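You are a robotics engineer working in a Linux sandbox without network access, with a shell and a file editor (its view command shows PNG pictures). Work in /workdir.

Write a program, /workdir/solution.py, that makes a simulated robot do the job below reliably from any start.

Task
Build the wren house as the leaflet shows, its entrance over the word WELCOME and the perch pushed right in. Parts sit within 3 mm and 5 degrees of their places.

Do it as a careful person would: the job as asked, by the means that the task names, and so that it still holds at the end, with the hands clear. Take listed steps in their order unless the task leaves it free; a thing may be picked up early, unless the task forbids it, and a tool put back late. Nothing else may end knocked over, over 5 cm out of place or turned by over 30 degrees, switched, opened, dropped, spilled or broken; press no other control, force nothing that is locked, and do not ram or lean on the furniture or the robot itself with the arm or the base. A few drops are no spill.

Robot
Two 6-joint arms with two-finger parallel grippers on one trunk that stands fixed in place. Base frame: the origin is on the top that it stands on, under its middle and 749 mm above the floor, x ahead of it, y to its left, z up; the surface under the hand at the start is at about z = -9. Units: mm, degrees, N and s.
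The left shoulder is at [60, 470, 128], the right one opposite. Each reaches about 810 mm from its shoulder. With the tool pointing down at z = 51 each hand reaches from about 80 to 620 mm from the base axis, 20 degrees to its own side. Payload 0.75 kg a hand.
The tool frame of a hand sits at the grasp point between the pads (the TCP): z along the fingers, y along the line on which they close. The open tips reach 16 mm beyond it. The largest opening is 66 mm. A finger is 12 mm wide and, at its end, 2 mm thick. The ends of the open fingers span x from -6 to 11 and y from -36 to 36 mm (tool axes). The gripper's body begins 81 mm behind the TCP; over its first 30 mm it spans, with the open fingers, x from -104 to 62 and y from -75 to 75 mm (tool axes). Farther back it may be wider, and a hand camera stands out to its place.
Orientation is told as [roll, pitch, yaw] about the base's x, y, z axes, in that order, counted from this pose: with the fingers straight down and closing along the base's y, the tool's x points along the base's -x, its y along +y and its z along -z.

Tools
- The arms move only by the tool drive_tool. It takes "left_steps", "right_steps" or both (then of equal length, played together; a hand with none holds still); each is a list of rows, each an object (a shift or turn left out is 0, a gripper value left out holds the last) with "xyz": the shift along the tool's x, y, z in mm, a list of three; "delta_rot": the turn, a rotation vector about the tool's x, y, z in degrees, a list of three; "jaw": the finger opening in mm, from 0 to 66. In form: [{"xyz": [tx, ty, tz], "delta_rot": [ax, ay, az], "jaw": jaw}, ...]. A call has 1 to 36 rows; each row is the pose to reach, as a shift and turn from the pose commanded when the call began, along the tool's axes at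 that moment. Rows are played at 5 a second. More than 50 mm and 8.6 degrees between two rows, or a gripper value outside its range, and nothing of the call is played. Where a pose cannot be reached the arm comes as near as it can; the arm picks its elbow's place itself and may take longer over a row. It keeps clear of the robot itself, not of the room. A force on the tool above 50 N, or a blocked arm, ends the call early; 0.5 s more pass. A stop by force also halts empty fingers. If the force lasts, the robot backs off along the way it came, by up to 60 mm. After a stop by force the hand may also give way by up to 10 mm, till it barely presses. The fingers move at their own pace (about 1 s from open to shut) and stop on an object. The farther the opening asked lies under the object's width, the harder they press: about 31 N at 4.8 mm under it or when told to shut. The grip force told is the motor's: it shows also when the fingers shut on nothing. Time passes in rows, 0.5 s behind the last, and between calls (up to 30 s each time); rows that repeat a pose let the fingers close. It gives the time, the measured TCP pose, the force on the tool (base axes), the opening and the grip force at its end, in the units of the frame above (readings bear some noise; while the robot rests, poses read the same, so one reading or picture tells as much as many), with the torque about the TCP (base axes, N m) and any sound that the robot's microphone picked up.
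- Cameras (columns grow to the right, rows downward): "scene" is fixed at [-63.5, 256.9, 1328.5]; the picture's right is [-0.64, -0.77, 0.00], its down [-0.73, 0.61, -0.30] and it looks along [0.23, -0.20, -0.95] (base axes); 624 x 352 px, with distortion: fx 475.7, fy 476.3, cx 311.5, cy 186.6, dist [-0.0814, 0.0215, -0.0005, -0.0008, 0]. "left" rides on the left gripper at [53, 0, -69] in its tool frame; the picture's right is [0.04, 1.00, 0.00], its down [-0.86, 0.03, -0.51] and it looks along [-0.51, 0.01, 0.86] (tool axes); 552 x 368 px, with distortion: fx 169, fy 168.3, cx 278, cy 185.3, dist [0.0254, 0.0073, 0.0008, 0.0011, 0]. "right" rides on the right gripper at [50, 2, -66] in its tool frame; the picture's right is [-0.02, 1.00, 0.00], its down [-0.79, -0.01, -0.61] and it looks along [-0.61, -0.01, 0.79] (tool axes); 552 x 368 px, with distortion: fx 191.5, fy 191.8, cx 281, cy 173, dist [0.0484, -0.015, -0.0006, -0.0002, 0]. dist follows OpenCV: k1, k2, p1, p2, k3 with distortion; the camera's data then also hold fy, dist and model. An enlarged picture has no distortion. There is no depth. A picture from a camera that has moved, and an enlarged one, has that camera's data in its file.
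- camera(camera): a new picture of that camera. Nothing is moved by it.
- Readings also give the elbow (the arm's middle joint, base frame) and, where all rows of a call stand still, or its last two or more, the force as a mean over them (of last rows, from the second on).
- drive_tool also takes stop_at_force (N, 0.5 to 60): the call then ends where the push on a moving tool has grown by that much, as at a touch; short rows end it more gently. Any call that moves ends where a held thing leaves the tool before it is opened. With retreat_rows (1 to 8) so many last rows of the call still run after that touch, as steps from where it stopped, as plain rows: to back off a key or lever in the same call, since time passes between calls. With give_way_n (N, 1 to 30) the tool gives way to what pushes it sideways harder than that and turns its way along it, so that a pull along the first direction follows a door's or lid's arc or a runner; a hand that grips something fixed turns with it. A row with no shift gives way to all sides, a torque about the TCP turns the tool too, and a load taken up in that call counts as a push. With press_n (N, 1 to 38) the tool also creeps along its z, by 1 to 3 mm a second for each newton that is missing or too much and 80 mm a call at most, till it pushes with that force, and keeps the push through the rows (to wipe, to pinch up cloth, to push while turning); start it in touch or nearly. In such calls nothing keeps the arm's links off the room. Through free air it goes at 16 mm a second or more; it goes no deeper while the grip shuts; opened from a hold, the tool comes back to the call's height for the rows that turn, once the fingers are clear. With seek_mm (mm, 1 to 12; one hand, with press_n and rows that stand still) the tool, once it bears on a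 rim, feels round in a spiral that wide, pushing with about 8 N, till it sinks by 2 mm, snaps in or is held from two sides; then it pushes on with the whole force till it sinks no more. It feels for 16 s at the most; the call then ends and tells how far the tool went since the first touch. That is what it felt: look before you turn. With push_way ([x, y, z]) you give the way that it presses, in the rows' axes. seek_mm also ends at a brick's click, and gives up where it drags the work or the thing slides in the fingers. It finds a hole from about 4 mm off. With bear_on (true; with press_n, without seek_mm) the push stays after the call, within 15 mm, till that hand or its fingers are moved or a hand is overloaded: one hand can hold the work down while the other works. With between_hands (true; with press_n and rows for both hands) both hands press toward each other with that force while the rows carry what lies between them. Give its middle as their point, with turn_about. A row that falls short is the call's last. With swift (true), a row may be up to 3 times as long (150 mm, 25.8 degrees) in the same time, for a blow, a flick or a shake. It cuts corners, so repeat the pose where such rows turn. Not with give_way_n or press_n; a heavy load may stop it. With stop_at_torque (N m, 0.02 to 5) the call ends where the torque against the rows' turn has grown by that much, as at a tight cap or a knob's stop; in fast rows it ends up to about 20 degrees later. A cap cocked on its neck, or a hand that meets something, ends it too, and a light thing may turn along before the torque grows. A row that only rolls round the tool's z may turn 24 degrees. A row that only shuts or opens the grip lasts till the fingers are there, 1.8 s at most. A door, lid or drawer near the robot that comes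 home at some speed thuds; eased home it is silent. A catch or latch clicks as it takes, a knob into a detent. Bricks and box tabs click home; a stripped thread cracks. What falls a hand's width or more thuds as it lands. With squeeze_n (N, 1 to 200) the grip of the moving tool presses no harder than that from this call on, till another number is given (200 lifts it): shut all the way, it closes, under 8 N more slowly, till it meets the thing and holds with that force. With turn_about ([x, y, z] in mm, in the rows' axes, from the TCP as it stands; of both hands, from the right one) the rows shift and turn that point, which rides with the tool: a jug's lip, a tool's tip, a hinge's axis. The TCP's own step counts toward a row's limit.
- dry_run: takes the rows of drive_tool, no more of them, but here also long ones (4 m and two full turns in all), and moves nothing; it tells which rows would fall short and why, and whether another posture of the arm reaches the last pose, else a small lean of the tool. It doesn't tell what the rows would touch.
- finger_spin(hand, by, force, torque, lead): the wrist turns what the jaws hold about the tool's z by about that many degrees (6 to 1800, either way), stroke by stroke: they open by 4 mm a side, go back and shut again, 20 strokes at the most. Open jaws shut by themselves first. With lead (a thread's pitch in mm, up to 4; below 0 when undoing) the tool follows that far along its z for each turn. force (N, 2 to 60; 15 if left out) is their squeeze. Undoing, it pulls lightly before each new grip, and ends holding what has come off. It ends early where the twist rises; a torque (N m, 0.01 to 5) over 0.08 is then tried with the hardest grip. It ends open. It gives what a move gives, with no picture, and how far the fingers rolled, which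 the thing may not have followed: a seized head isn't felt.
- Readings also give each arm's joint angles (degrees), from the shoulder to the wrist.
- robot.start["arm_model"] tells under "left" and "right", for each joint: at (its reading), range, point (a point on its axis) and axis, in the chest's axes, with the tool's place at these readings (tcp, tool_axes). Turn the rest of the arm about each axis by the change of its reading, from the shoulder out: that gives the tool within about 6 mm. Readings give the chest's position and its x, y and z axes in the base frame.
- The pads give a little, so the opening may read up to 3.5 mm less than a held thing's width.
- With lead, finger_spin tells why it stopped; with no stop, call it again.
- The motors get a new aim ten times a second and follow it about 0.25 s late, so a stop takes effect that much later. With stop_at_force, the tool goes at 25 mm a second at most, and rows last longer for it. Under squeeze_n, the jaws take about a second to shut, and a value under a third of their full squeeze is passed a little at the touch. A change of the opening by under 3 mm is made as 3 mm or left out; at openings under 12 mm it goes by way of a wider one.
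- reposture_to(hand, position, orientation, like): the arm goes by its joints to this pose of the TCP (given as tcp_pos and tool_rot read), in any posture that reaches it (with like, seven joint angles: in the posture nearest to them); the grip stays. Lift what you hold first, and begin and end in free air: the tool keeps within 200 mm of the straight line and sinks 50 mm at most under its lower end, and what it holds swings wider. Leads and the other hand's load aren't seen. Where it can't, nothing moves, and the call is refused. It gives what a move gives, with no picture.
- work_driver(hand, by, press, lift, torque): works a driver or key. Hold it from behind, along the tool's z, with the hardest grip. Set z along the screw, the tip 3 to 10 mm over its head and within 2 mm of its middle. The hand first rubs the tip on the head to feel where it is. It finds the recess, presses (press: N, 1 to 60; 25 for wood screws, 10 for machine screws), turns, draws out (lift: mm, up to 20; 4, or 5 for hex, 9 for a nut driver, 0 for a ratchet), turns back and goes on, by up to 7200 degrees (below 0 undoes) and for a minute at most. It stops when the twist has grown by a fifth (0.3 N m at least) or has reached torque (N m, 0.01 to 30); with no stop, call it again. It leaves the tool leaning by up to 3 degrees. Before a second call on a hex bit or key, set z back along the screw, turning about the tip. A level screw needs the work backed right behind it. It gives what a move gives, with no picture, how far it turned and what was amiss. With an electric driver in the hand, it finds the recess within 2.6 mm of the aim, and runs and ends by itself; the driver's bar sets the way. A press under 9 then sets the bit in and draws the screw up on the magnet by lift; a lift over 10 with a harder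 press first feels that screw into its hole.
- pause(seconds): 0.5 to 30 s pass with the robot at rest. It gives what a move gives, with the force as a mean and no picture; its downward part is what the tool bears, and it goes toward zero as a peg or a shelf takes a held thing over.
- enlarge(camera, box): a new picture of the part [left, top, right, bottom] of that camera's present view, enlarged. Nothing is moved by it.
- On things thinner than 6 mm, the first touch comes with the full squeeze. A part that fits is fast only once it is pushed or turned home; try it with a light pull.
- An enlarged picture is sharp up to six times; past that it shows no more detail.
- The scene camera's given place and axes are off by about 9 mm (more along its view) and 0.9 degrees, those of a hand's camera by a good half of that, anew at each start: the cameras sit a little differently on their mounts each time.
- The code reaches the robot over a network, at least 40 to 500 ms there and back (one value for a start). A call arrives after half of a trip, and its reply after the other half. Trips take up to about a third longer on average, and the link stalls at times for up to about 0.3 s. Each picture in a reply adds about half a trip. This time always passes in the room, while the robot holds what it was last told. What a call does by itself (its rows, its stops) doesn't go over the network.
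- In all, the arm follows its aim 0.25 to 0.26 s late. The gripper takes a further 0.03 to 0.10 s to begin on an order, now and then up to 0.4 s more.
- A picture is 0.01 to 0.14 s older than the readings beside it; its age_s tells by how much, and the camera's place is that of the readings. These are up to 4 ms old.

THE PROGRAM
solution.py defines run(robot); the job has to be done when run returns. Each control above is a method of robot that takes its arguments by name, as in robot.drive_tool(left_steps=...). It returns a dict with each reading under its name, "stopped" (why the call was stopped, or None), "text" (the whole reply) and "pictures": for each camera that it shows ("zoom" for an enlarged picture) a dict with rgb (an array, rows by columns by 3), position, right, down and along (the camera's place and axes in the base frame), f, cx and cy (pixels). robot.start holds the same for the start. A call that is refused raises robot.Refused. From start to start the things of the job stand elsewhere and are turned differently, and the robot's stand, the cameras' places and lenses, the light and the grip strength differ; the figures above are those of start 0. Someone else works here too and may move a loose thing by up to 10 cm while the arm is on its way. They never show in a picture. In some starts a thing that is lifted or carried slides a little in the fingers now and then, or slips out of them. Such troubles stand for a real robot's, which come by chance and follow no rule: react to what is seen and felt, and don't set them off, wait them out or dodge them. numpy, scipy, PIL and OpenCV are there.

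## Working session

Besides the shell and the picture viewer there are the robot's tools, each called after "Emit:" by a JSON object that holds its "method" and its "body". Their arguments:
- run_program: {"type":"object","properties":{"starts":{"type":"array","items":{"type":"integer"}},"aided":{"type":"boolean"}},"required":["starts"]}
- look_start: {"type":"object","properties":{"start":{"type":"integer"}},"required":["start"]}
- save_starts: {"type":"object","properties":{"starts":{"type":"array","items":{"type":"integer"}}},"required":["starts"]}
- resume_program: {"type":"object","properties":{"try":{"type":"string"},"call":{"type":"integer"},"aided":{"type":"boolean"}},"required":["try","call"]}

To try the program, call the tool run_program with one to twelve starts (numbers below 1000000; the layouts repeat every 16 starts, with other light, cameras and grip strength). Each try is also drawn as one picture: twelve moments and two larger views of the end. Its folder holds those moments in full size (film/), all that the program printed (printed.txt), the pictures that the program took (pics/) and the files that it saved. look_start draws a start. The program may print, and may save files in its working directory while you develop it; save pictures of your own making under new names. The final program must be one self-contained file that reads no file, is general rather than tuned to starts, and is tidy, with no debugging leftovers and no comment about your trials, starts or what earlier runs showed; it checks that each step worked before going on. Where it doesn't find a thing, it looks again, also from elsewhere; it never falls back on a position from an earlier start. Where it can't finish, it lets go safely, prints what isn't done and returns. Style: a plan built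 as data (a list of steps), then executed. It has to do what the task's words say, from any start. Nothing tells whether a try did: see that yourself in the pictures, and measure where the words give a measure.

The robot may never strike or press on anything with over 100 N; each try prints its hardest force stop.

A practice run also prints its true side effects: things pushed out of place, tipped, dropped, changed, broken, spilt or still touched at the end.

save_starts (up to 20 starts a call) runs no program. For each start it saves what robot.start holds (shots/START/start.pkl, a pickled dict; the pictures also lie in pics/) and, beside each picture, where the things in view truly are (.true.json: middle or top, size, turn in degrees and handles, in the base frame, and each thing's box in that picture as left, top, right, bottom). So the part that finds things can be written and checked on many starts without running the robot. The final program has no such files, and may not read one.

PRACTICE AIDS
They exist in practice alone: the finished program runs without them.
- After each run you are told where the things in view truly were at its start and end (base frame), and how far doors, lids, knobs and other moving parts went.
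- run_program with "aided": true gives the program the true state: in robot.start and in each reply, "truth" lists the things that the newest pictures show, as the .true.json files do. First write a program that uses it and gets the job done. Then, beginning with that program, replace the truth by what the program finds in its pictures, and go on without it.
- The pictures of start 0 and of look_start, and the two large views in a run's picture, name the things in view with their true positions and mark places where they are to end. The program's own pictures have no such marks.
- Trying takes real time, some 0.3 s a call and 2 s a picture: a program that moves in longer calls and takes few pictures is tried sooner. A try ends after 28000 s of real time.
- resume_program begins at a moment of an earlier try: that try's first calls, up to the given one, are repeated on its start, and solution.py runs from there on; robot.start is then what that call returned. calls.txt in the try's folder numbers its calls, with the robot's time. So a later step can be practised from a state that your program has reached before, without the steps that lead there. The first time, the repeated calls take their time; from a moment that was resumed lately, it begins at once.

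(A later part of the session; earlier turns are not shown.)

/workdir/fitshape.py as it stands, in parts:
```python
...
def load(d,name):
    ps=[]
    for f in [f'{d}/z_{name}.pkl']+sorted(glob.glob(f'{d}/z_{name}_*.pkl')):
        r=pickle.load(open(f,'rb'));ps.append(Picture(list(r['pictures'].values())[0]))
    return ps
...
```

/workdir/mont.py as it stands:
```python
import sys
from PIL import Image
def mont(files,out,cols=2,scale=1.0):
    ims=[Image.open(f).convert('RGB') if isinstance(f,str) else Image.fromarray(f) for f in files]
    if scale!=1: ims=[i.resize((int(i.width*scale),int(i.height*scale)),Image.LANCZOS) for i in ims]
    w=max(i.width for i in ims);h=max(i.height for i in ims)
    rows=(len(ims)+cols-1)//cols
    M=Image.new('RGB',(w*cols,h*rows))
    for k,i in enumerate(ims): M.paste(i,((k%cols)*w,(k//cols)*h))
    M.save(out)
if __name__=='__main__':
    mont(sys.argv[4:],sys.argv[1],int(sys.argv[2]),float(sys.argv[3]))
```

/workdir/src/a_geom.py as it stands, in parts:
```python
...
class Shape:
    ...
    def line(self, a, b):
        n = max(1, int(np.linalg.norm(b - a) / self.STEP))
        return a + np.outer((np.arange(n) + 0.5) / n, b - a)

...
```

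```bash
cd /workdir && cat kin.py lib0.py pshapes.py fitshape.py
```

```text
import numpy as np
from scipy.spatial.transform import Rotation as Rot
SH={'left':np.array([60.,470,128]),'right':np.array([60.,-470,128])}
def Ry(a):c,s=np.cos(a),np.sin(a);return np.array([[c,0,s],[0,1,0],[-s,0,c]])
def Rz(a):c,s=np.cos(a),np.sin(a);return np.array([[c,-s,0],[s,c,0],[0,0,1]])
U=np.array([59.55,0,300]);LU=np.linalg.norm(U);AU=np.arctan2(59.55,300)
def fk(side,q,full=False):
    A=Rz(q[0]);B=A@Ry(q[1]);e=SH[side]+B@U;C=B@Ry(q[2]);w=e+300*C[:,2];D=C@Rz(q[3]);E=D@Ry(q[4]);R=E@Rz(q[5]);p=w+199.7*R[:,2]
    if full: return p,R,np.array([SH[side],SH[side],e,w,w,w]),np.array([A[:,2],A[:,1],A[:,1],C[:,2],D[:,1],R[:,2]])
    return p,R
def jac(side,q):
    p,R,P,A=fk(side,q,True)
    return np.vstack([np.cross(A,p-P).T,A.T])
def ik(side,p,R):
    w=p-199.7*R[:,2]-SH[side];q1=np.arctan2(w[1],w[0]);r=np.hypot(*w[:2]);d=np.linalg.norm(w)
    b=np.arccos(np.clip((d*d-LU*LU-9e4)/(600*LU),-1,1))
    q2=np.arctan2(r,w[2])-np.arctan2(300*np.sin(b),LU+300*np.cos(b))-AU;q3=b+AU
    M=(Rz(q1)@Ry(q2+q3)).T@R
    return np.array([q1,q2,q3,np.arctan2(M[1,2],M[0,2]),np.arccos(M[2,2]),np.arctan2(M[2,1],-M[2,0])])
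def qread(r,side):
    q=np.radians(np.delete(r[side+'_joint angles'],2))
    if side=='left':q*=[-1,1,1,-1,1,-1]
    return q
import numpy as np, pickle, time
from PIL import Image
from scipy.spatial.transform import Rotation as Rot
R0=np.diag([-1.,1,-1])
def rpy(r): return Rot.from_euler('xyz',r,degrees=True).as_matrix()@R0
def torpy(R): return Rot.from_matrix(R@R0).as_euler('xyz',degrees=True)
class Arm:
    def __init__(s,robot,side):
        s.robot=robot;s.side=side;s.upd(robot.start);s.cp=s.p.copy();s.cR=s.R.copy()
    def upd(s,r):
        s.r=r;s.p=np.array(r[s.side+'_tcp_pos']);s.R=rpy(r[s.side+'_tool_rot'])
    def go(s,p,R,jaw=None,step=30,hold=1,**kw):
        p=np.array(p,float)
        d=s.cR.T@(p-s.cp);w=Rot.from_matrix(s.cR.T@R).as_rotvec(degrees=True)
        n=int(max(1,np.ceil(np.linalg.norm(d)/step),np.ceil(np.linalg.norm(w)/8)))
        rows=[dict(xyz=list(d*(k+1)/n),delta_rot=list(w*(k+1)/n)) for k in range(n)]
        rows+=[dict(rows[-1])]*hold
        if jaw is not None:
            for r in rows:r['jaw']=jaw
        r=s.robot.drive_tool(**{s.side+'_steps':rows},**kw)
        s.cp=p;s.cR=R;s.upd(r)
        print(s.side,'cmd',p.round(1),torpy(R).round(1),'got',s.p,r[s.side+'_tool_rot'],'F',r[s.side+'_force'],'q',r[s.side+'_joint angles'],r['stopped'],r['t'])
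        return r
LOG=[]
def shot(robot,name,cam,box=None):
    if box is None:
        r=robot.camera(camera=cam);p=r['pictures'][cam]
    else:
        r=robot.enlarge(camera=cam,box=box);p=r['pictures']['zoom']
    Image.fromarray(p['rgb']).save('z_%s.png'%name)
    pickle.dump(r,open('z_%s.pkl'%name,'wb'))
    return r
def lookpose(arm,target,R,dist,ang=15):
    """TCP position so that the camera sees target at ang degrees from tool z toward the fingers."""
    a=np.radians(ang);v=R@np.array([-np.sin(a),0,np.cos(a)])
    return np.array(target)-dist*v-R@np.array([52,0,-68.])
def zoomat(robot,name,cam,c,P,w):
    d=np.array(P)-c['position'];z=d@c['along']
    u,v=c['cx']+c['f']*(d@c['right'])/z,c['cy']+c['f']*(d@c['down'])/z
    H,W=c['rgb'].shape[:2];h=w*H/W
    u=np.clip(u,w/2,W-w/2);v=np.clip(v,h/2,H-h/2)
    return shot(robot,name,cam,[int(u-w/2),int(v-h/2),int(u+w/2),int(v+h/2)])
def view(robot,arm,name,target,r,dist,ws=(276,),ang=20):
    R=rpy(r);p=lookpose(arm,target,R,dist,ang)
    rr=arm.go(p,R,hold=3)
    pickle.dump(rr,open('m_%s.pkl'%name,'wb'))
    c=shot(robot,name,arm.side)['pictures'][arm.side]
    for k,w in enumerate(ws):
        P=target
        if not np.isscalar(w): w,P=w
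        zoomat(robot,'%s_%d'%(name,k),arm.side,c,P,w)
exec(open('/workdir/src/a_geom.py').read())
WOOD,RED,WHITE,GREEN,CLAY,YELLOW,DOWEL,TRAY,TABLE,METAL=range(10)
P0=dict(fw=80,fl=90,ft=18,px=30,py0=-36,py1=76,ph=14,pr=3,
 gw=65,gt=8,ang=35,apex=128,nw=7.5,nz=108,gi=48,go=59,gd=5,s0=32,s1=73,gph=14,hz=78,hr=14,rr=20,qz=40,qr=4.2,
 bl=52.5,bt=5,bh=40,bc=1.0,sw=20,sl=80,st=9,sy=56,sr=3.8,
 rl=80,rt=7,rh=28,rn0=47.5,rn1=64.5,rnz=5,rpx=20,rph=14,
 cr0=12,cr1=10.5,cz=30,cr2=12,ch=36,ci=7,er=6,el=42,tr=4,tl=15)
def shapes(P):
    g=type('P',(),P);S={}
    def peg(s,T,h): s.add_lathe(T,[(g.pr,0),(g.pr,h-1.5),(g.pr-1.2,h)],DOWEL,rooted=True,sides=24)
    def floor():
        s=Shape(WOOD,[box(-g.fw,g.fw,-g.fl,g.fl,-g.ft,0)])
        for x in(-g.px,g.px):
            for y in(g.py0,g.py1): peg(s,shift(x,y),g.ph)
        return s.done()
    def gable(ent):
        top=lambda x:g.apex-abs(x)*np.tan(np.radians(g.ang))
        def strip(x0,x1,y1): return [(x,y,z) for x in(x0,x1) for y in(-g.gt,y1) for z in(0,top(x))]
        pcs=[box(-g.nw,g.nw,-g.gt,g.gt,0,g.nz)]
        for k in(-1,1): pcs+=[strip(k*g.nw,k*g.gi,g.gt),strip(k*g.gi,k*g.go,g.gt-g.gd),strip(k*g.go,k*g.gw,g.gt)]
        s=Shape(RED,pcs)
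        for k in(-1,1):
            for d in(g.s0,g.s1): peg(s,shift(z=g.apex)@turn(y=k*g.ang)@shift(k*d),g.gph)
        if ent:
            for k in(-1,1):
                for z,r in((g.hz,g.hr),(g.qz,g.qr)): s.add_circle(shift(z=z)@turn(x=90*k),r,g.gt,(0,1),(0,1),RED)
            s.add_circle(shift(z=g.hz)@turn(x=90),g.rr,g.gt+.05,(0,1),(0,1),RED)
        return s.done()
    def board(): return Shape(WHITE,[box(-g.bl,g.bl,-g.bt,g.bt,0,g.bh)]).done()
    def slat():
        s=Shape(GREEN,[box(-g.sw,g.sw,-g.sl,g.sl,0,g.st)])
        for y in(-g.sy,g.sy): s.add_circle(shift(y=y),g.sr,g.st,(0,1),(0,1),GREEN)
        return s.done()
    def beam():
        xs=[-g.rl,-g.rn1,-g.rn0,g.rn0,g.rn1,g.rl]
        s=Shape(WHITE,[box(xs[i],xs[i+1],-g.rt,g.rt,g.rnz*(i%2),g.rh) for i in range(5)]);peg(s,shift(g.rpx,0,g.rh),g.rph);return s.done()
    def pot():
        s=Shape(CLAY);s.add_lathe(pose(),[(g.cr0,0),(g.cr1,g.cz),(g.cr2,g.cz),(g.cr2,g.ch)],CLAY);s.add_circle(pose(),g.ci,g.ch,(0,1),(0,1),CLAY);return s.done()
    def perch():
        s=Shape(YELLOW);s.add_lathe(pose(),[(g.er-1,-g.el),(g.er,1-g.el),(g.er,0),(g.tr,0),(g.tr,g.tl-1.5),(g.tr-1,g.tl)],YELLOW);return s.done()
    return dict(floor=floor,ent=lambda:gable(1),plain=lambda:gable(0),board=board,slat=slat,beam=beam,pot=pot,perch=perch)
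import pickle,glob,sys,json
from pshapes import *
exec(open('/workdir/src/b_vision.py').read())
from mont import mont
np.set_printoptions(suppress=True,linewidth=200,precision=2)
KIND={'wren house floor':'floor','entrance gable':'ent','plain gable':'plain','side board':'board','roof slat':'slat','ridge beam':'beam','chimney pot':'pot','perch':'perch'}
def truth_bodies(truth,S,scale=1.):
    out=[]
    for t in truth:
        k=KIND.get(t['name'])
        if not k: continue
        R=rot(z=t['yaw'])
        if k=='perch': R=R@rot(x=-90)
        out.append([k,pose(np.array(t['centre'])-R@S[k].middle*scale,R)])
    return out
def hidden(eye,pts,bodies,S):
    h=np.zeros(len(pts),bool)
    for k,T in bodies:
        s=S[k];e=apply(inv(T),eye);d=apply(inv(T),pts)-e;L=np.linalg.norm(d,axis=1);d=d/L[:,None]
        m=s.middle-e;t=d@m;near=np.flatnonzero((m@m-t*t<s.radius**2)&(t-s.radius<L)&~h)
        if not len(near): continue
        for _,pl,_ in s.pieces:
            a=pl[:,:3]@e+pl[:,3]+0.03;b=d[near]@pl[:,:3].T;b=np.where(abs(b)<1e-9,1e-9,b);tt=-a/b
            t0=np.where(b<0,tt,0).max(1);t1=np.where(b>0,tt,1e9).min(1)
            h[near]|=(t0<t1)&(t0<L[near]-.2)
    return h
def samples(pic,C,i,bodies,S,spacing=5):
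    k,T=bodies[i];s=S[k];M=inv(C)@T;P=apply(M,s.points);e=inv(M)[:3,3];v=unit(e-s.points)
    a=(v*s.n1).sum(1);b=(v*s.n2).sum(1)
    ok=((a*b<0)|(s.sharp&(np.minimum(a,b)>0.06)))&pic.shows(P)
    idx=np.flatnonzero(ok);P=P[idx];uv=pic.project(P);t=pic.project(P+.5*s.tangents[idx]@M[:3,:3].T)-uv;L=np.linalg.norm(t,axis=1)
    ok=s.rank[idx]<L/spacing;idx,uv,t=idx[ok],uv[ok],unit(t[ok])
    ok=~hidden(C[:3,3],apply(T,s.points[idx]),bodies,S)
    return idx[ok],uv[ok],np.c_[-t[ok,1],t[ok,0]]
def search(pic,uv,n,R):
    o=np.arange(-R-2,R+3);t=np.c_[n[:,1],-n[:,0]]
    g=uv[:,None]+o[None,:,None]*n[:,None]
    prof=sum(pic.sample(pic.tone,g+j*t[:,None]) for j in(-1.5,0,1.5))/3
    G=np.linalg.norm(prof[:,2:]-prof[:,:-2],axis=-1);l,c,r=G[:,:-2],G[:,1:-1],G[:,2:]
    pk=(c>l)&(c>=r)&(c>0.04);off=o[2:-2]+np.clip(.5*(l-r)/np.minimum(l-2*c+r,-1e-6),-.5,.5)
    w=pk*np.minimum(c,0.3)/0.3*np.exp(-.5*(off/(R*.6))**2)
    j=w.argmax(1);a=np.arange(len(uv))
    return off[a,j],(pk*np.minimum(c,0.15)/0.15)[a,j]
def draw(pic,C,bodies,S,z=2,spacing=4):
    im=cv2.resize(pic.rgb,None,fx=z,fy=z,interpolation=cv2.INTER_CUBIC)
    for i in range(len(bodies)):
        idx,uv,n=samples(pic,C,i,bodies,S,spacing)
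        for u in uv: cv2.circle(im,tuple(np.round(((u+.5)*z-.5)*16).astype(int)),14,(0,255,255),-1,cv2.LINE_AA,4)
    return im
def load(d,name):
    ps=[]
    for f in [f'{d}/z_{name}.pkl']+sorted(glob.glob(f'{d}/z_{name}_*.pkl')):
        r=pickle.load(open(f,'rb'));ps.append(Picture(list(r['pictures'].values())[0]))
    return ps
def sig(x): return 1/(1+np.exp(-np.clip(x,-30,30)))
def classes(pic):
    t=np.log(cv2.GaussianBlur(pic.rgb.astype(np.float32),(0,0),1)+8);a=t[...,0]-t[...,1];b=t[...,1]-t[...,2];l=t.max(-1)
    return {RED:sig((a-.45)/.08)*sig((a-1.8*b-.1)/.08),GREEN:sig((-a-.08)/.03)*sig((b+.04)/.02),WHITE:sig((.13-abs(a-.02))/.02)*sig((.27-b)/.03)*sig((b+.06)/.02)*sig((l-4.4)/.1),
      WOOD:sig((a-.27)/.03)*sig((b-.2)/.05)*sig((.6-a)/.05),YELLOW:sig((b-1.1)/.1),CLAY:sig((a-.55)/.05)*sig((b-.45)/.1)}
def fingermask(pic):
    g=cv2.GaussianBlur(pic.rgb,(0,0),1.5).astype(int);m=(g.max(-1)<85)&(g[...,0]-g[...,1]<10)&(g[...,1]-g[...,2]<7)
    m=cv2.morphologyEx(m.astype(np.uint8),cv2.MORPH_OPEN,np.ones((11,11)))
    return cv2.dilate(m,np.ones((15,15))).astype(np.float32)
def coarse(pic,C,bodies,S,sp=6,sr=3.5,only=None):
    cl=classes(pic);rng=np.random.default_rng(0);fm=fingermask(pic);mu=np.zeros(6);cov=np.diag([sp]*3+[sr]*3)**2.
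    for blur in(8,6,4,3,2,1.5):
        Cc=nudge(C,mu);D=rng.multivariate_normal(mu,cov,500);Rs=Rotation.from_rotvec(D[:,3:],degrees=True).as_matrix()@C[:3,:3];sc=np.zeros(len(D))
        for i,(k,T) in enumerate(bodies):
            if only and k not in only: continue
            idx,uv,n=samples(pic,Cc,i,bodies,S,8);s=S[k]
            v=unit(apply(inv(T),Cc[:3,3])-s.points[idx]);ok=((v*s.n1[idx]).sum(1)*(v*s.n2[idx]).sum(1)<0)&(s.paints[idx]==s.paint)
            idx,uv,n=idx[ok],uv[ok],n[ok]
            if not len(idx): continue
            o=pic.project(apply(inv(Cc)@T,s.points[idx]+.3*(s.n1[idx]+s.n2[idx])))-uv;n=n*np.sign((o*n).sum(1))[:,None]
            W=apply(T,s.points[idx]);Pc=np.einsum('hnj,hjk->hnk',W[None]-(C[:3,3]+D[:,None,:3]),Rs);U=pic.project(Pc)
            m=cv2.GaussianBlur(cl[s.paint].astype(np.float32),(0,0),blur*.6)
            sc+=((pic.sample(m,U-blur*n)-pic.sample(m,U+blur*n))*pic.shows(Pc)*(1-pic.sample(fm,U))).sum(1)
        b=D[np.argsort(-sc)[:30]];mu=b.mean(0);cov=np.cov(b.T)*1.3+np.eye(6)*.01
    return nudge(C,mu)
def bundle(views,bodies,P,free,Rs,planar=True,verbose=True):
    B0=[T.copy() for k,T in bodies];nb=len(bodies);nv=len(views)
    for R in Rs:
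        mk=shapes(P);S={k:mk[k]() for k in set(k for k,T in bodies)};dS={}
        for name in free:
            mk=shapes({**P,name:P[name]+1e-4})
            for k in S:
                s=mk[k]()
                if s.points.shape==S[k].points.shape and abs(s.points-S[k].points).max()<1e-2: d=(s.points-S[k].points)/1e-4
                else:
                    from scipy.spatial import cKDTree
                    d=(s.points[cKDTree(s.points).query(S[k].points)[1]]-S[k].points)/1e-4;d[abs(d).max(1)>20]=0
                if abs(d).max()>1e-3: dS[name,k]=d
        N=6*nv+6*nb+len(free);H=np.zeros((N,N));g=np.zeros(N);res=[]
        for vi,v in enumerate(views):
            C=v['C']
            for pic in v['pics']:
                fm=fingermask(pic);Rp=int(np.clip(R*(pic.f[0]/220)**.9,3,50))
                for i,(k,T) in enumerate(bodies):
                    idx,uv,n=samples(pic,C,i,bodies,S)
                    if len(idx)<4: continue
                    off,w=search(pic,uv,n,Rp);w=w*(1-pic.sample(fm,uv[None])[0])/(1+(off/max(.5,Rp/6))**2)
                    W=apply(T,S[k].points[idx]);iC=inv(C)
                    G=np.stack([((pic.project(apply(iC,W+.01*e))-uv)*n).sum(1)/.01 for e in np.eye(3)],1)
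                    J=np.zeros((len(idx),N));J[:,6*vi:6*vi+6]=-np.c_[G,np.radians(np.cross(W-C[:3,3],G))]
                    J[:,6*nv+6*i:6*nv+6*i+6]=np.c_[G,np.radians(np.cross(W-T[:3,3],G))]
                    for j,name in enumerate(free):
                        if (name,k) in dS: J[:,6*nv+6*nb+j]=(G*(dS[name,k][idx]@T[:3,:3].T)).sum(1)
                    H+=(J.T*w)@J;g+=J.T@(w*off);res+=list(abs(off[w>0]))
        pr=np.r_[np.tile([.02]*3+[.2]*3,nv),np.tile([5,5,50,1e5,1e5,5] if planar else [.1]*6,nb),np.full(len(free),.3)]
        for i in range(nb):
            if planar: g[6*nv+6*i:6*nv+6*i+6]+=pr[6*nv+6*i:6*nv+6*i+6]*delta(bodies[i][1],B0[i])
        H+=np.diag(pr);x=np.linalg.solve(H,g)
        for vi,v in enumerate(views): v['C']=nudge(v['C'],x[6*vi:6*vi+6])
        for i in range(nb): bodies[i][1]=nudge(bodies[i][1],x[6*nv+6*i:6*nv+6*i+6])
        for j,name in enumerate(free): P[name]+=x[6*nv+6*nb+j]
    sd=np.sqrt(np.diag(np.linalg.inv(H)))[6*nv+6*nb:]
    if verbose: print('res',np.median(res),' '.join('%s=%.2f(%.2f)'%(n,P[n],s) for n,s in zip(free,sd)))
```

View /workdir/start0/pics/000_scene.png

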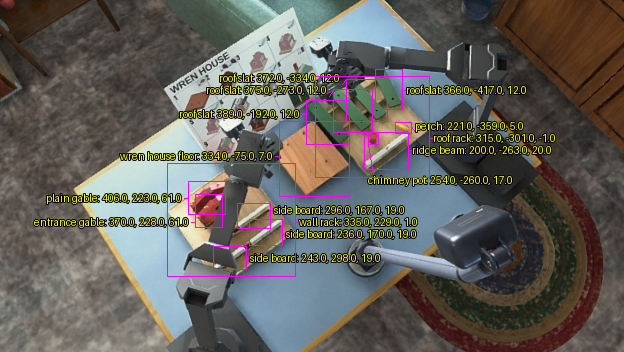

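```bash
cd /workdir && ls shots/0 shots/0/pics && python3 - <<'E'
import json,glob,pickle
t=json.load(open(glob.glob('shots/0/pics/*scene.true.json')[0]))
print(json.dumps(t)[:1500])
print(pickle.load(open('ba2.pkl','rb'))[2]) if False else None
E
cat camposes.py calfit2.py | head -120; ls runs; ls runs/009_start27 | head -20
```

```text
shots/0:
pics
start.pkl

shots/0/pics:
000_left.json
000_left.png
000_left.true.json
000_right.json
000_right.png
000_right.true.json
000_scene.json
000_scene.png
000_scene.true.json
{"time_s": 0.0, "things": [{"name": "wren house floor", "centre": [334.0, -75.0, 7.0], "size": [161.0, 181.0, 32.0], "yaw": -94.0, "tilt": 0, "foot_top_z": [-9.0, 23.0], "box": [279, 121, 349, 196]}, {"name": "entrance gable", "centre": [370.0, 228.0, 61.0], "size": [137.0, 16.0, 124.0], "yaw": 87.0, "tilt": 0, "foot_top_z": [-1.0, 122.0], "box": [195, 194, 222, 227]}, {"name": "plain gable", "centre": [406.0, 223.0, 61.0], "size": [137.0, 16.0, 124.0], "yaw": -96.0, "tilt": 0, "foot_top_z": [-1.0, 122.0], "box": [188, 181, 225, 214]}, {"name": "side board", "centre": [303.0, 295.0, 19.0], "size": [106.0, 10.0, 40.0], "yaw": 87.0, "tilt": 0, "foot_top_z": [-1.0, 39.0]}, {"name": "side board", "centre": [296.0, 167.0, 19.0], "size": [106.0, 10.0, 40.0], "yaw": 87.0, "tilt": 0, "foot_top_z": [-1.0, 39.0], "box": [237, 203, 270, 228]}, {"name": "side board", "centre": [243.0, 298.0, 19.0], "size": [106.0, 10.0, 40.0], "yaw": -93.0, "tilt": 0, "foot_top_z": [-1.0, 39.0], "box": [213, 246, 246, 269]}, {"name": "side board", "centre": [236.0, 170.0, 19.0], "size": [106.0, 10.0, 40.0], "yaw": -93.0, "tilt": 0, "foot_top_z": [-1.0, 39.0], "box": [249, 219, 282, 245]}, {"name": "roof slat", "centre": [389.0, -192.0, 12.0], "size": [40.0, 161.0, 9.0], "yaw": 88.0, "tilt":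 0, "foot_top_z": [7.0, 16.0], "box": [306, 100, 349, 144]}, {"name": "roof slat", "centre": [375.0, -273.0, 12.0], "size": [40.0, 161.0, 9.0], "yaw": 88.0, "tilt": 0, "foot_top_z": [7.0, 16.0], "box": [333, 89, 372, 1
import os
os.environ['OPENBLAS_NUM_THREADS']='1'
from fitshape import *
cv2.setNumThreads(1)
views,bodies,P=pickle.load(open('ba2.pkl','rb'));S={k:f() for k,f in shapes(P).items()}
def camfit(pic,C):
    fm=fingermask(pic)
    for R in(8,6,4,3,3):
        Js=[];os_=[];ws=[]
        for i,(k,T) in enumerate(bodies):
            idx,uv,n=samples(pic,C,i,bodies,S,4)
            if len(idx)<4: continue
            off,w=search(pic,uv,n,R);vis=(1-pic.sample(fm,uv[None])[0]);w=w*vis/(1+(off/max(.5,R/6))**2)
            W=apply(T,S[k].points[idx]);iC=inv(C)
            G=np.stack([((pic.project(apply(iC,W+.01*e))-uv)*n).sum(1)/.01 for e in np.eye(3)],1)
            Js.append(-np.c_[G,np.radians(np.cross(W-C[:3,3],G))][vis>.5]);os_.append(off[vis>.5]);ws.append(w[vis>.5])
        J=np.vstack(Js);off=np.concatenate(os_);w=np.concatenate(ws);H=(J.T*w)@J+np.eye(6)*.01
        C=nudge(C,np.linalg.solve(H,J.T@(w*off)))
    return C,w.mean(),H
def job(d):
    log=pickle.load(open(d+'/log.pkl','rb'));out=[];last={}
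    for side,tag,cp,cR,r,p in log:
        pic=Picture(p);cands=[camfit(pic,coarse(pic,pic.frame@last.get(side,np.eye(4)),bodies,S,*( (3,1.5) if side in last else (6,4))))]
        if cands[0][1]<.45: cands.append(camfit(pic,coarse(pic,pic.frame,bodies,S)))
        C,q,H=max(cands,key=lambda c:c[1])
        if q>.4: last[side]=inv(pic.frame)@C
        out.append((side,tag,pose(cp,cR),r,pic.frame,C,q,H))
    pickle.dump(out,open(d+'/cams.pkl','wb'));print(d,np.percentile([o[6] for o in out],[0,10,50,100]))
from multiprocessing import Pool
Pool(2).map(job,sys.argv[1:])
from calfit import *
def tw(side,q,x):
    # general per-link small misplacements: x is 6x6 in link frames
    A=kin.Rz(q[0]);B=A@kin.Ry(q[1]);C=B@kin.Ry(q[2]);Dd=C@kin.Rz(q[3]);E=Dd@kin.Ry(q[4]);p,R,Pp,_=kin.fk(side,q,True)
    d=np.zeros(6)
    for F,o,v in zip((np.eye(3),A,B,C,Dd,E),Pp,x):
        w=F@v[3:];d[:3]+=F@v[:3]+np.cross(np.radians(w),p-o);d[3:]+=w
    return d
for d in sorted(glob.glob('runs/009_*')):
    for side in('left','right'):
        D,M,Q,QC,TAU=data(d,side);G=np.array([grav(q) for q in Q]);Qm=Q-Q.mean(0);G-=G.mean(0);big=np.array([o[1]=='big' for o in D])
        for name,feats,links in(('gain',[Qm],0),('quad',[Qm,Qm**2],0),('base',[],1),('base+gain',[Qm],1),('links',[],6),('links+g',[G],6)):
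            def res(x):
                dq=x[6:12]+sum(f*x[12+6*j:18+6*j] for j,f in enumerate(feats))+0*Q
                return np.r_[np.ravel([delta(nudge(pose(*kin.fk(side,q+np.radians(e))),tw(side,q,x[12+6*len(feats):].reshape(-1,6)) if links else np.zeros(6))@nudge(M,x[:6]),o[5])*[1,1,1,4,4,4] for o,q,e in zip(D,Q,dq)]),x*.2]
            s=least_squares(res,np.zeros(12+6*len(feats)+6*links),loss='soft_l1',max_nfev=15);r=s.fun[:6*len(D)].reshape(-1,6)/[1,1,1,4,4,4]
            print(d[-2:],side,name,'big',np.median(abs(r[big]),0)*1.5,'rnd',r[~big].std(0)[:3],s.x[6:] if name in('gain',) else '')
002_start0
003_start0
004_start0
006_start14
006_start3
006_start6
006_start9
007_start11
008_start11
008_start9
009_start11
009_start27
009_start43
010_start27
011_start27
calls.txt
cams.pkl
film
film.png
log.pkl
pics
printed.txt
solution.py
```

```bash
cd /workdir && cat > lay.py <<'E'
import json,glob,numpy as np,cv2
def things(n):
    out={}
    for f in sorted(glob.glob(f'/workdir/shots/{n}/pics/*.true.json')):
        for t in json.load(open(f))['things']: out[t['name'],tuple(t['centre'])]=t
    return list(out.values())
if __name__=='__main__':
    tiles=[]
    COL={'wren house floor':(60,140,220),'entrance gable':(0,0,255),'plain gable':(0,0,130),'side board':(255,255,255),'roof slat':(0,160,0),'ridge beam':(255,200,200),'chimney pot':(0,100,255),'perch':(0,255,255)}
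    for n in range(16):
        k=.42;im=np.full((int(760*k),int(1100*k),3),70,np.uint8)
        px=lambda p:(int((550-p[1])*k),int((720-p[0])*k))
        for s in(-1,1):
            cv2.circle(im,px((60,470*s)),int(590*k),(100,100,100));cv2.circle(im,px((60,470*s)),20,(0,0,0),-1)
        cv2.circle(im,px((0,0)),int(55*k),(0,0,0),-1)
        ts=things(n)
        for t in ts:
            a=np.radians(t['yaw']);R=np.array([[np.cos(a),-np.sin(a)],[np.sin(a),np.cos(a)]]);c=np.array(t['centre'][:2]);h=np.array(t['size'][:2])/2
            P=np.array([px(c+R@(h*s)) for s in((1,1),(1,-1),(-1,-1),(-1,1))])
            cv2.polylines(im,[P],True,COL.get(t['name'],(150,150,150)),1,cv2.LINE_AA)
            if 'floor' in t['name'] or 'gable' in t['name'] or 'perch' in t['name']: cv2.line(im,px(c),px(c+R@[0,-h[1]-20]),COL[t['name']])
        cv2.putText(im,f'{n} n={len(ts)}',(5,15),0,.5,(255,255,255))
        tiles.append(im)
    cv2.imwrite('pics/lay.png',np.vstack([np.hstack(tiles[i*4:i*4+4]) for i in range(4)]))
E
python3 lay.py
```

```text
(no output)
```

View /workdir/pics/lay.png

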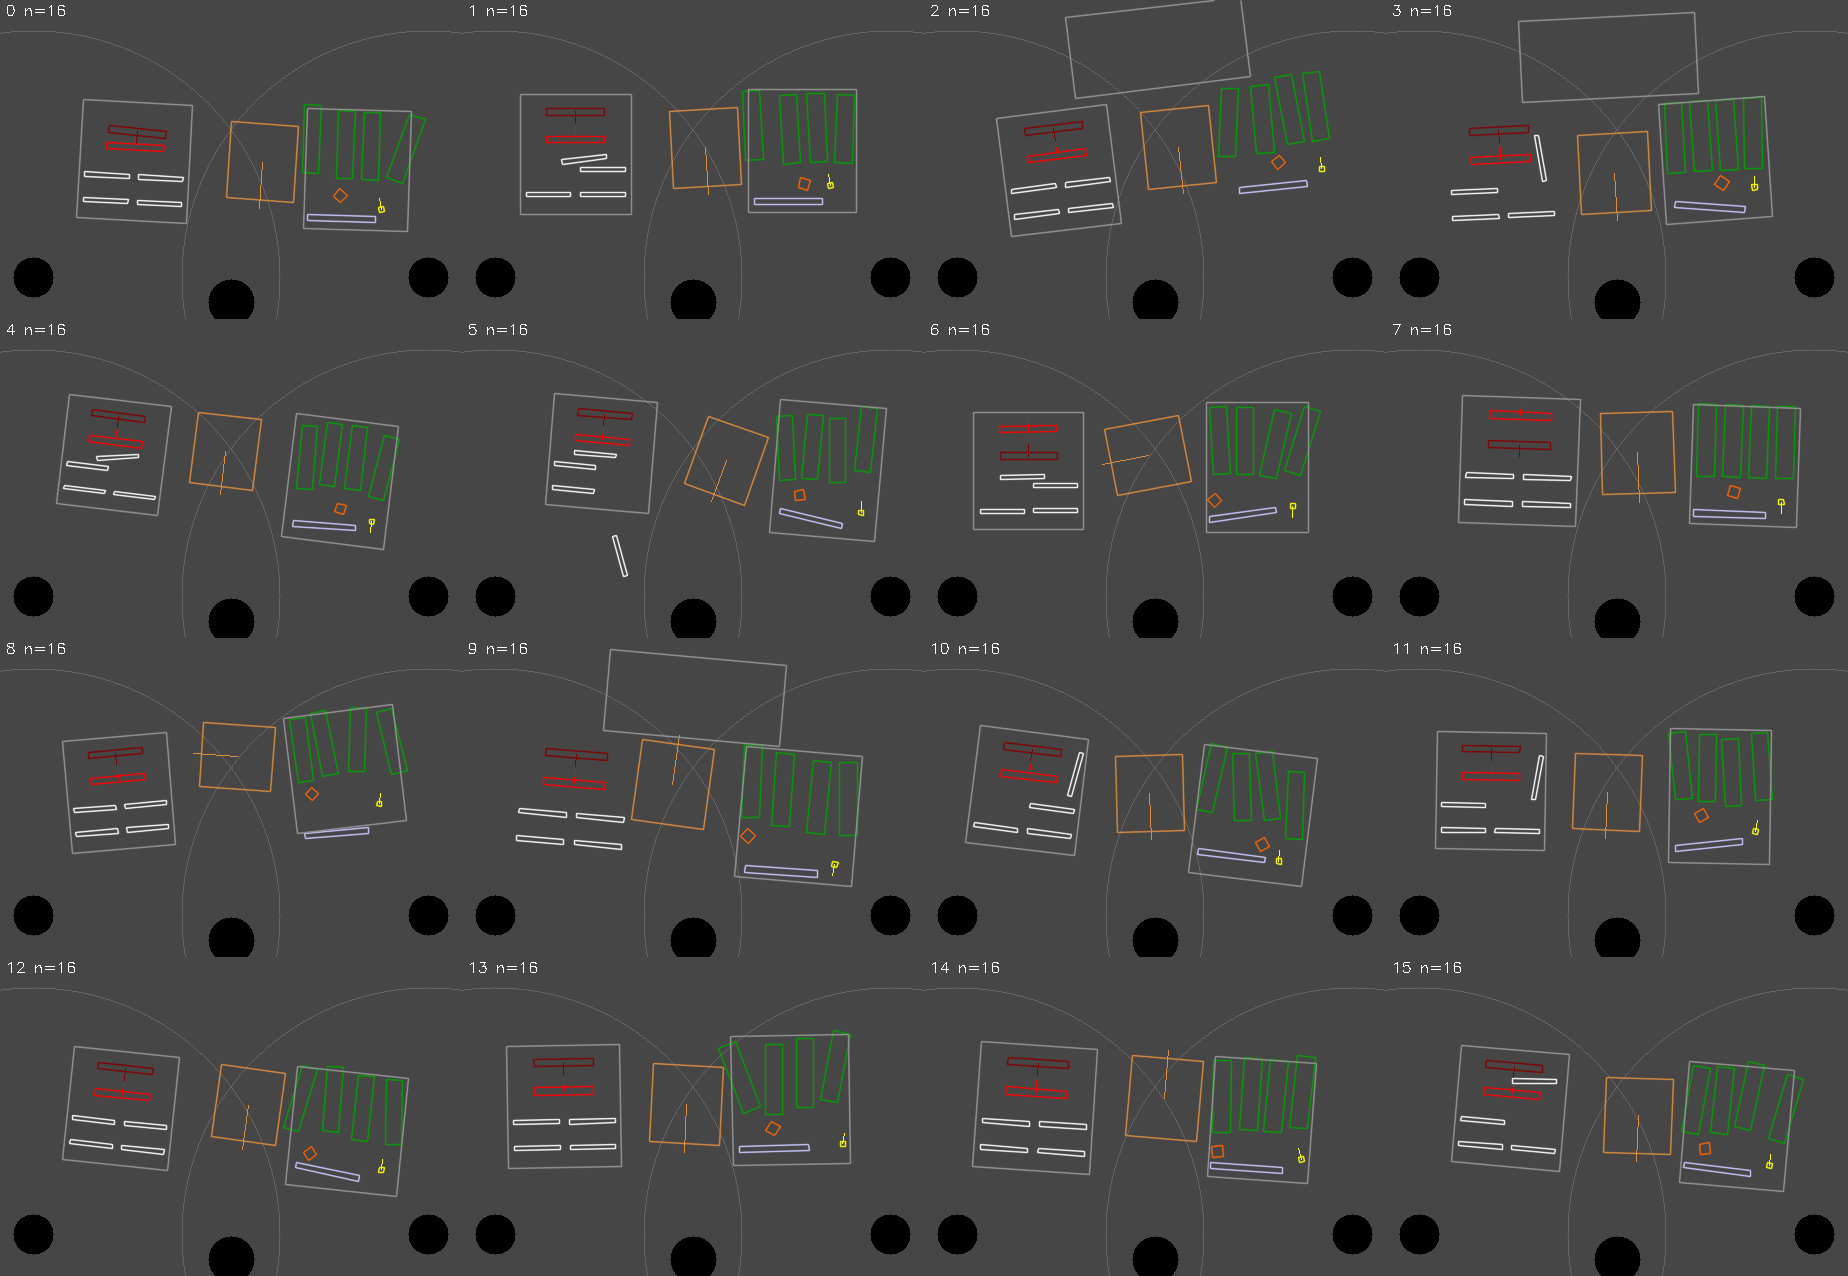

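```bash
cd /workdir && cat solution.py && head -c 5000 runs/011_start27/printed.txt; python3 -c "
import cv2;print(cv2.__version__,hasattr(cv2,'SIFT_create'))
from fitshape import *
print({k:round(float(v),2) for k,v in pickle.load(open('ba2.pkl','rb'))[2].items()})"
```

```text
import numpy as np, pickle, time
from PIL import Image
from scipy.spatial.transform import Rotation as Rot
R0=np.diag([-1.,1,-1])
def rpy(r): return Rot.from_euler('xyz',r,degrees=True).as_matrix()@R0
def torpy(R): return Rot.from_matrix(R@R0).as_euler('xyz',degrees=True)
class Arm:
    def __init__(s,robot,side):
        s.robot=robot;s.side=side;s.upd(robot.start);s.cp=s.p.copy();s.cR=s.R.copy()
    def upd(s,r):
        s.r=r;s.p=np.array(r[s.side+'_tcp_pos']);s.R=rpy(r[s.side+'_tool_rot'])
    def go(s,p,R,jaw=None,step=30,hold=1,**kw):
        p=np.array(p,float)
        d=s.cR.T@(p-s.cp);w=Rot.from_matrix(s.cR.T@R).as_rotvec(degrees=True)
        n=int(max(1,np.ceil(np.linalg.norm(d)/step),np.ceil(np.linalg.norm(w)/8)))
        rows=[dict(xyz=list(d*(k+1)/n),delta_rot=list(w*(k+1)/n)) for k in range(n)]
        rows+=[dict(rows[-1])]*hold
        if jaw is not None:
            for r in rows:r['jaw']=jaw
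        r=s.robot.drive_tool(**{s.side+'_steps':rows},**kw)
        s.cp=p;s.cR=R;s.upd(r)
        pass
        return r
LOG=[]
def shot(robot,name,cam,box=None):
    if box is None:
        r=robot.camera(camera=cam);p=r['pictures'][cam]
    else:
        r=robot.enlarge(camera=cam,box=box);p=r['pictures']['zoom']
    Image.fromarray(p['rgb']).save('z_%s.png'%name)
    pickle.dump(r,open('z_%s.pkl'%name,'wb'))
    return r
def lookpose(arm,target,R,dist,ang=15):
    """TCP position so that the camera sees target at ang degrees from tool z toward the fingers."""
    a=np.radians(ang);v=R@np.array([-np.sin(a),0,np.cos(a)])
    return np.array(target)-dist*v-R@np.array([52,0,-68.])
def zoomat(robot,name,cam,c,P,w):
    d=np.array(P)-c['position'];z=d@c['along']
    u,v=c['cx']+c['f']*(d@c['right'])/z,c['cy']+c['f']*(d@c['down'])/z
    H,W=c['rgb'].shape[:2];h=w*H/W
    u=np.clip(u,w/2,W-w/2);v=np.clip(v,h/2,H-h/2)
    return shot(robot,name,cam,[int(u-w/2),int(v-h/2),int(u+w/2),int(v+h/2)])
def view(robot,arm,name,target,r,dist,ws=(276,),ang=20):
    R=rpy(r);p=lookpose(arm,target,R,dist,ang)
    rr=arm.go(p,R,hold=3)
    pickle.dump(rr,open('m_%s.pkl'%name,'wb'))
    c=shot(robot,name,arm.side)['pictures'][arm.side]
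    for k,w in enumerate(ws):
        P=target
        if not np.isscalar(w): w,P=w
        zoomat(robot,'%s_%d'%(name,k),arm.side,c,P,w)
import numpy as np
from scipy.spatial.transform import Rotation as Rot
SH={'left':np.array([60.,470,128]),'right':np.array([60.,-470,128])}
def Ry(a):c,s=np.cos(a),np.sin(a);return np.array([[c,0,s],[0,1,0],[-s,0,c]])
def Rz(a):c,s=np.cos(a),np.sin(a);return np.array([[c,-s,0],[s,c,0],[0,0,1]])
U=np.array([59.55,0,300]);LU=np.linalg.norm(U);AU=np.arctan2(59.55,300)
def fk(side,q,full=False):
    A=Rz(q[0]);B=A@Ry(q[1]);e=SH[side]+B@U;C=B@Ry(q[2]);w=e+300*C[:,2];D=C@Rz(q[3]);E=D@Ry(q[4]);R=E@Rz(q[5]);p=w+199.7*R[:,2]
    if full: return p,R,np.array([SH[side],SH[side],e,w,w,w]),np.array([A[:,2],A[:,1],A[:,1],C[:,2],D[:,1],R[:,2]])
    return p,R
def jac(side,q):
    p,R,P,A=fk(side,q,True)
    return np.vstack([np.cross(A,p-P).T,A.T])
def ik(side,p,R):
    w=p-199.7*R[:,2]-SH[side];q1=np.arctan2(w[1],w[0]);r=np.hypot(*w[:2]);d=np.linalg.norm(w)
    b=np.arccos(np.clip((d*d-LU*LU-9e4)/(600*LU),-1,1))
    q2=np.arctan2(r,w[2])-np.arctan2(300*np.sin(b),LU+300*np.cos(b))-AU;q3=b+AU
    M=(Rz(q1)@Ry(q2+q3)).T@R
    return np.array([q1,q2,q3,np.arctan2(M[1,2],M[0,2]),np.arccos(M[2,2]),np.arctan2(M[2,1],-M[2,0])])
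def qread(r,side):
    q=np.radians(np.delete(r[side+'_joint angles'],2))
    if side=='left':q*=[-1,1,1,-1,1,-1]
    return q
import numpy as np
import cv2
from scipy.spatial import ConvexHull
from scipy.spatial.transform import Rotation


# ---------------------------------------------------------------- poses

def unit(v):
    v = np.asarray(v, float)
    return v / np.maximum(np.linalg.norm(v, axis=-1, keepdims=True), 1e-12)


def rot(x=0., y=0., z=0.):
    """Rotation matrix of a rotation vector in degrees."""
    return cv2.Rodrigues(np.radians([float(x), float(y), float(z)]))[0]


def rotvec(R):
    return Rotation.from_matrix(R[:3, :3]).as_rotvec(degrees=True)


def pose(p=(0, 0, 0), R=None):
    T = np.eye(4)
    T[:3, 3] = p
    if R is not None:
        T[:3, :3] = R
    return T


def shift(x=0., y=0., z=0.):
    return pose((x, y, z))


def turn(x=0., y=0., z=0.):
    return pose(R=rot(x, y, z))


def inv(T):
    return pose(-T[:3, :3].T @ T[:3, 3], T[:3, :3].T)


def apply(T, points):
    return np.asarray(points, float) @ T[:3, :3].T + T[:3, 3]


def nudge(T, d):
    """T shifted by d[:3] and turned about its own origin by d[3:], both in outer axes."""
    return pose(T[:3, 3] + d[:3], rot(*d[3:]) @ T[:3, :3])


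def delta(A, B):
    """The nudge that takes A to B."""
    return np.r_[B[:3, 3] - A[:3, 3], rotvec(B[:3, :3] @ A[:3, :3].T)]


def apart(A, B):
    d = delta(A, B)
    return np.linalg.norm(d[:3]), np.linalg.norm(d[3:])


def moved(T, v):
    return pose(T[:3, 3] + v, T[:3, :3])


def heading(T):
    return np.degrees(np.arctan2(T[1, 0], T[0, 0]))


def wrap(degrees):
    return (degrees + 180.) % 360. - 180.


# ---------------------------------------------------------------- shapes

def box(x0, x1, y0, y1, z0, z1):
    return np.array([(x, y, z) for x in (x0, x1) for y in (y0, y1) for z in (z0, z1)], float)


def ring(radius, z, sides):
    a = np.arange(sides) * 2 * np.pi / sides
    return np.c_[radius * np.cos(a), radius * np.sin(a), np.full(sides, z)]


def face_planes(points):
    equations = ConvexHull(points).equations
    return equations[np.unique(np.round(equations, 4) + 0., axis=0, return_index=True)[1]]


class Shape:
    """A solid made of convex pieces, with points sampled along all edges that can show in a picture."""

    STEP = 0.5

    def __init__(self, paint, pieces=()):
        self.paint = paint
        self.pieces = [(np.asarray(p, float), face_planes(p), paint) for p in pieces]
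        self.rows = []
        for points, _, _ in self.pieces:
            self.add_piece_edges(points)

    def contains(self, points):
        return np.any([(points @ planes[:, :3].T + planes[:, 3]).max(-1) < 0 for _, planes, _ in self.pieces], 0)

    def add_edge(self, points, tangent, n1, n2, sharp, paint):
        rank = (np.arange(len(points)) * 0.6180339887 + 0.37 * len(self.rows)) % 1
        columns = [np.broadcast_to(c, points.shape) for c in (points, tangent, n1, n2)]
        self.rows.append(np.c_[np.hstack(columns), np.full(len(points), sharp), np.full(len(points), paint), rank])

    def line(self, a, b):
        n = max(1, int(np.linalg.norm(b - a) / self.STEP))
        return a + np.outer((np.arange(n) + 0.5) / n, b - a)

    def add_piece_edges(self, points):
        hull = ConvexHull(points)
        for i, neighbours in enumerate(hull.neighbors):
            for k, j in enumerate(neighbours):
                n1, n2 = hull.equations[i, :3], hull.equations[j, :3]
                if j > i and n1 @ n2 < 0.999:
                    a, b = points[np.delete(hull.simplices[i], k)]
                    along, out = self.line(a, b), unit(n1 + n2)
                    beside = [along + 0.01 * n - 0.05 * unit(out - n * (out @ n)) for n in (n1, n2)]
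                    free = ~self.contains(beside[0]) & ~self.contains(beside[1])
                    self.add_edge(along[free], unit(b - a), n1, n2, n1 @ n2 < 0.8, self.paint)

    def add_circle(self, T, radius, z, n1, n2, paint, sharp=True):
        """A round edge about T's z between two faces whose normals are given as (radial, axial)."""
        out = ring(1., 0., max(12, int(2 * np.pi * radius / self.STEP)))
        R, up = T[:3, :3], np.array([0., 0., 1.])
        normals = [(out * n[0] + up * n[1]) @ R.T for n in (n1, n2)]
        self.add_edge(apply(T, out * radius + up * z), np.cross(up, out) @ R.T, *normals, sharp, paint)

    def add_lathe(self, T, profile, paint, rooted=False, sides=36):
        """A turned solid about T's z; profile lists (radius, z) from foot to head."""
        profile = np.array(profile, float)
        steps = unit(np.diff(profile, axis=0))
        normals = [(0., -1.)] + [(s[1], -s[0]) for s in steps] + [(0., 1.)]
        if rooted:
            normals[0] = normals[1]
        for k, (radius, z) in enumerate(profile):
            sharp = np.dot(normals[k], normals[k + 1]) < 0.3 or (rooted and k == 0)
            self.add_circle(T, radius, z, normals[k], normals[k + 1], paint, sharp)
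        for (r0, z0), (r1, z1), n in zip(profile, profile[1:], normals[1:]):
            if z1 > z0:
                points = apply(T, np.vstack([ring(r0, z0, 10), ring(r1, z1, 10)]))
                self.pieces.append((points, face_planes(points), paint))
                for k, (a, b) in enumerate(zip(apply(T, ring(r0, z0, sides)), apply(T, ring(r1, z1, sides)))):
                    n1, n2 = (T[:3, :3] @ rot(z=(k + h) * 360 / sides) @ (n[0], 0, n[1]) for h in (-0.5, 0.5))
                    self.add_edge(self.line(a, b), unit(b - a), n1, n2, False, paint)

    def done(self):
        rows = np.vstack(self.rows)
        self.points, self.tangents, self.n1, self.n2 = (rows[:, k:k + 3] for k in (0, 3, 6, 9))
        self.sharp, self.paints, self.rank = rows[:, 12] > 0, rows[:, 13].astype(int), rows[:, 14]
        corners = np.vstack([p for p, _, _ in self.pieces])
        self.hull = corners[ConvexHull(corners).vertices]
        self.middle = (corners.min(0) + corners.max(0)) / 2
        self.radius = np.linalg.norm(corners - self.middle, axis=1).max()
        return self
cal=pickle.load(open('/workdir/cal27.pkl','rb'))
def toread(side,T):
    x=cal[side];B=shift(*SH[side]);T=inv(nudge(B,x[12:])@inv(B))@T
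    return fk(side,ik(side,T[:3,3],T[:3,:3])-np.radians(x[6:12]))
def servo(a,T,n=3,**kw):
    p,R=toread(a.side,T);a.go(p,R,**kw);q=ik(a.side,p,R)
    for i in range(n): a.go(*fk(a.side,ik(a.side,a.cp,a.cR)+q-ik(a.side,a.p,a.R)))
    return (a.p-p).round(1)
def run(robot):
    L=Arm(robot,'left');Rr=Arm(robot,'right');log=[]
    Rr.go([250,-250,250],rpy([0,0,0]))
    Rr.go([200,-120,230],rpy([0,-65,90]))
    L.go([250,250,250],rpy([0,0,0]))
    for k,(r,jaw) in enumerate([([0,0,0],66),([0,0,-90],66),([0,0,90],30),([-80,0,0],66)]):
        T=pose([200,260 if k<3 else 100,200 if k<3 else 280],rpy(r));servo(L,T,1,jaw=jaw,hold=5)
        pickle.dump(L.r,open('m_h%d.pkl'%k,'wb'))
        c=shot(robot,'h%d'%k,'right')['pictures']['right']
        zoomat(robot,'h%d_0'%k,'right',c,apply(T,(0,0,-110)),276)
        zoomat(robot,'h%d_1'%k,'right',c,apply(T,(0,0,-30)),120)
    L.go([250,250,250],rpy([0,0,0]))
    Rr.go([200,0,60],rpy([0,35,90]))
    for k,jaw in enumerate([66,45,25,5]):
        Rr.go(Rr.cp,Rr.cR,jaw=jaw,hold=6);pickle.dump(Rr.r,open('m_j%d.pkl'%k,'wb'));shot(robot,'j%d'%k,'right');shot(robot,'j%d_0'%k,'right',[138,92,414,276]);print(Rr.r['right_gripper_width'])
65.9
45.0
25.0
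6.1
4.12.0 True
{'fw': 80.0, 'fl': 89.69, 'ft': 20.0, 'px': 30.09, 'py0': -41.59, 'py1': 72.12, 'ph': 12.38, 'pr': 2.91, 'gw': 65.86, 'gt': 7.94, 'ang': 34.99, 'apex': 128.11, 'nw': 7.31, 'nz': 111.9, 'gi': 48.61, 'go': 59.27, 'gd': 4.81, 's0': 31.75, 's1': 72.55, 'gph': 12.02, 'hz': 77.91, 'hr': 13.81, 'rr': 21.03, 'qz': 39.82, 'qr': 3.96, 'bl': 52.15, 'bt': 4.95, 'bh': 40.0, 'bc': 1.0, 'sw': 20.03, 'sl': 80.33, 'st': 8.53, 'sy': 56.74, 'sr': 3.6, 'rl': 80.18, 'rt': 6.82, 'rh': 29.98, 'rn0': 47.62, 'rn1': 65.36, 'rnz': 4.93, 'rpx': 0.06, 'rph': 12.11, 'cr0': 11.98, 'cr1': 9.64, 'cz': 31.0, 'cr2': 12.0, 'ch': 36.02, 'ci': 6.92, 'er': 6.09, 'el': 42.35, 'tr': 4.07, 'tl': 14.62}
```

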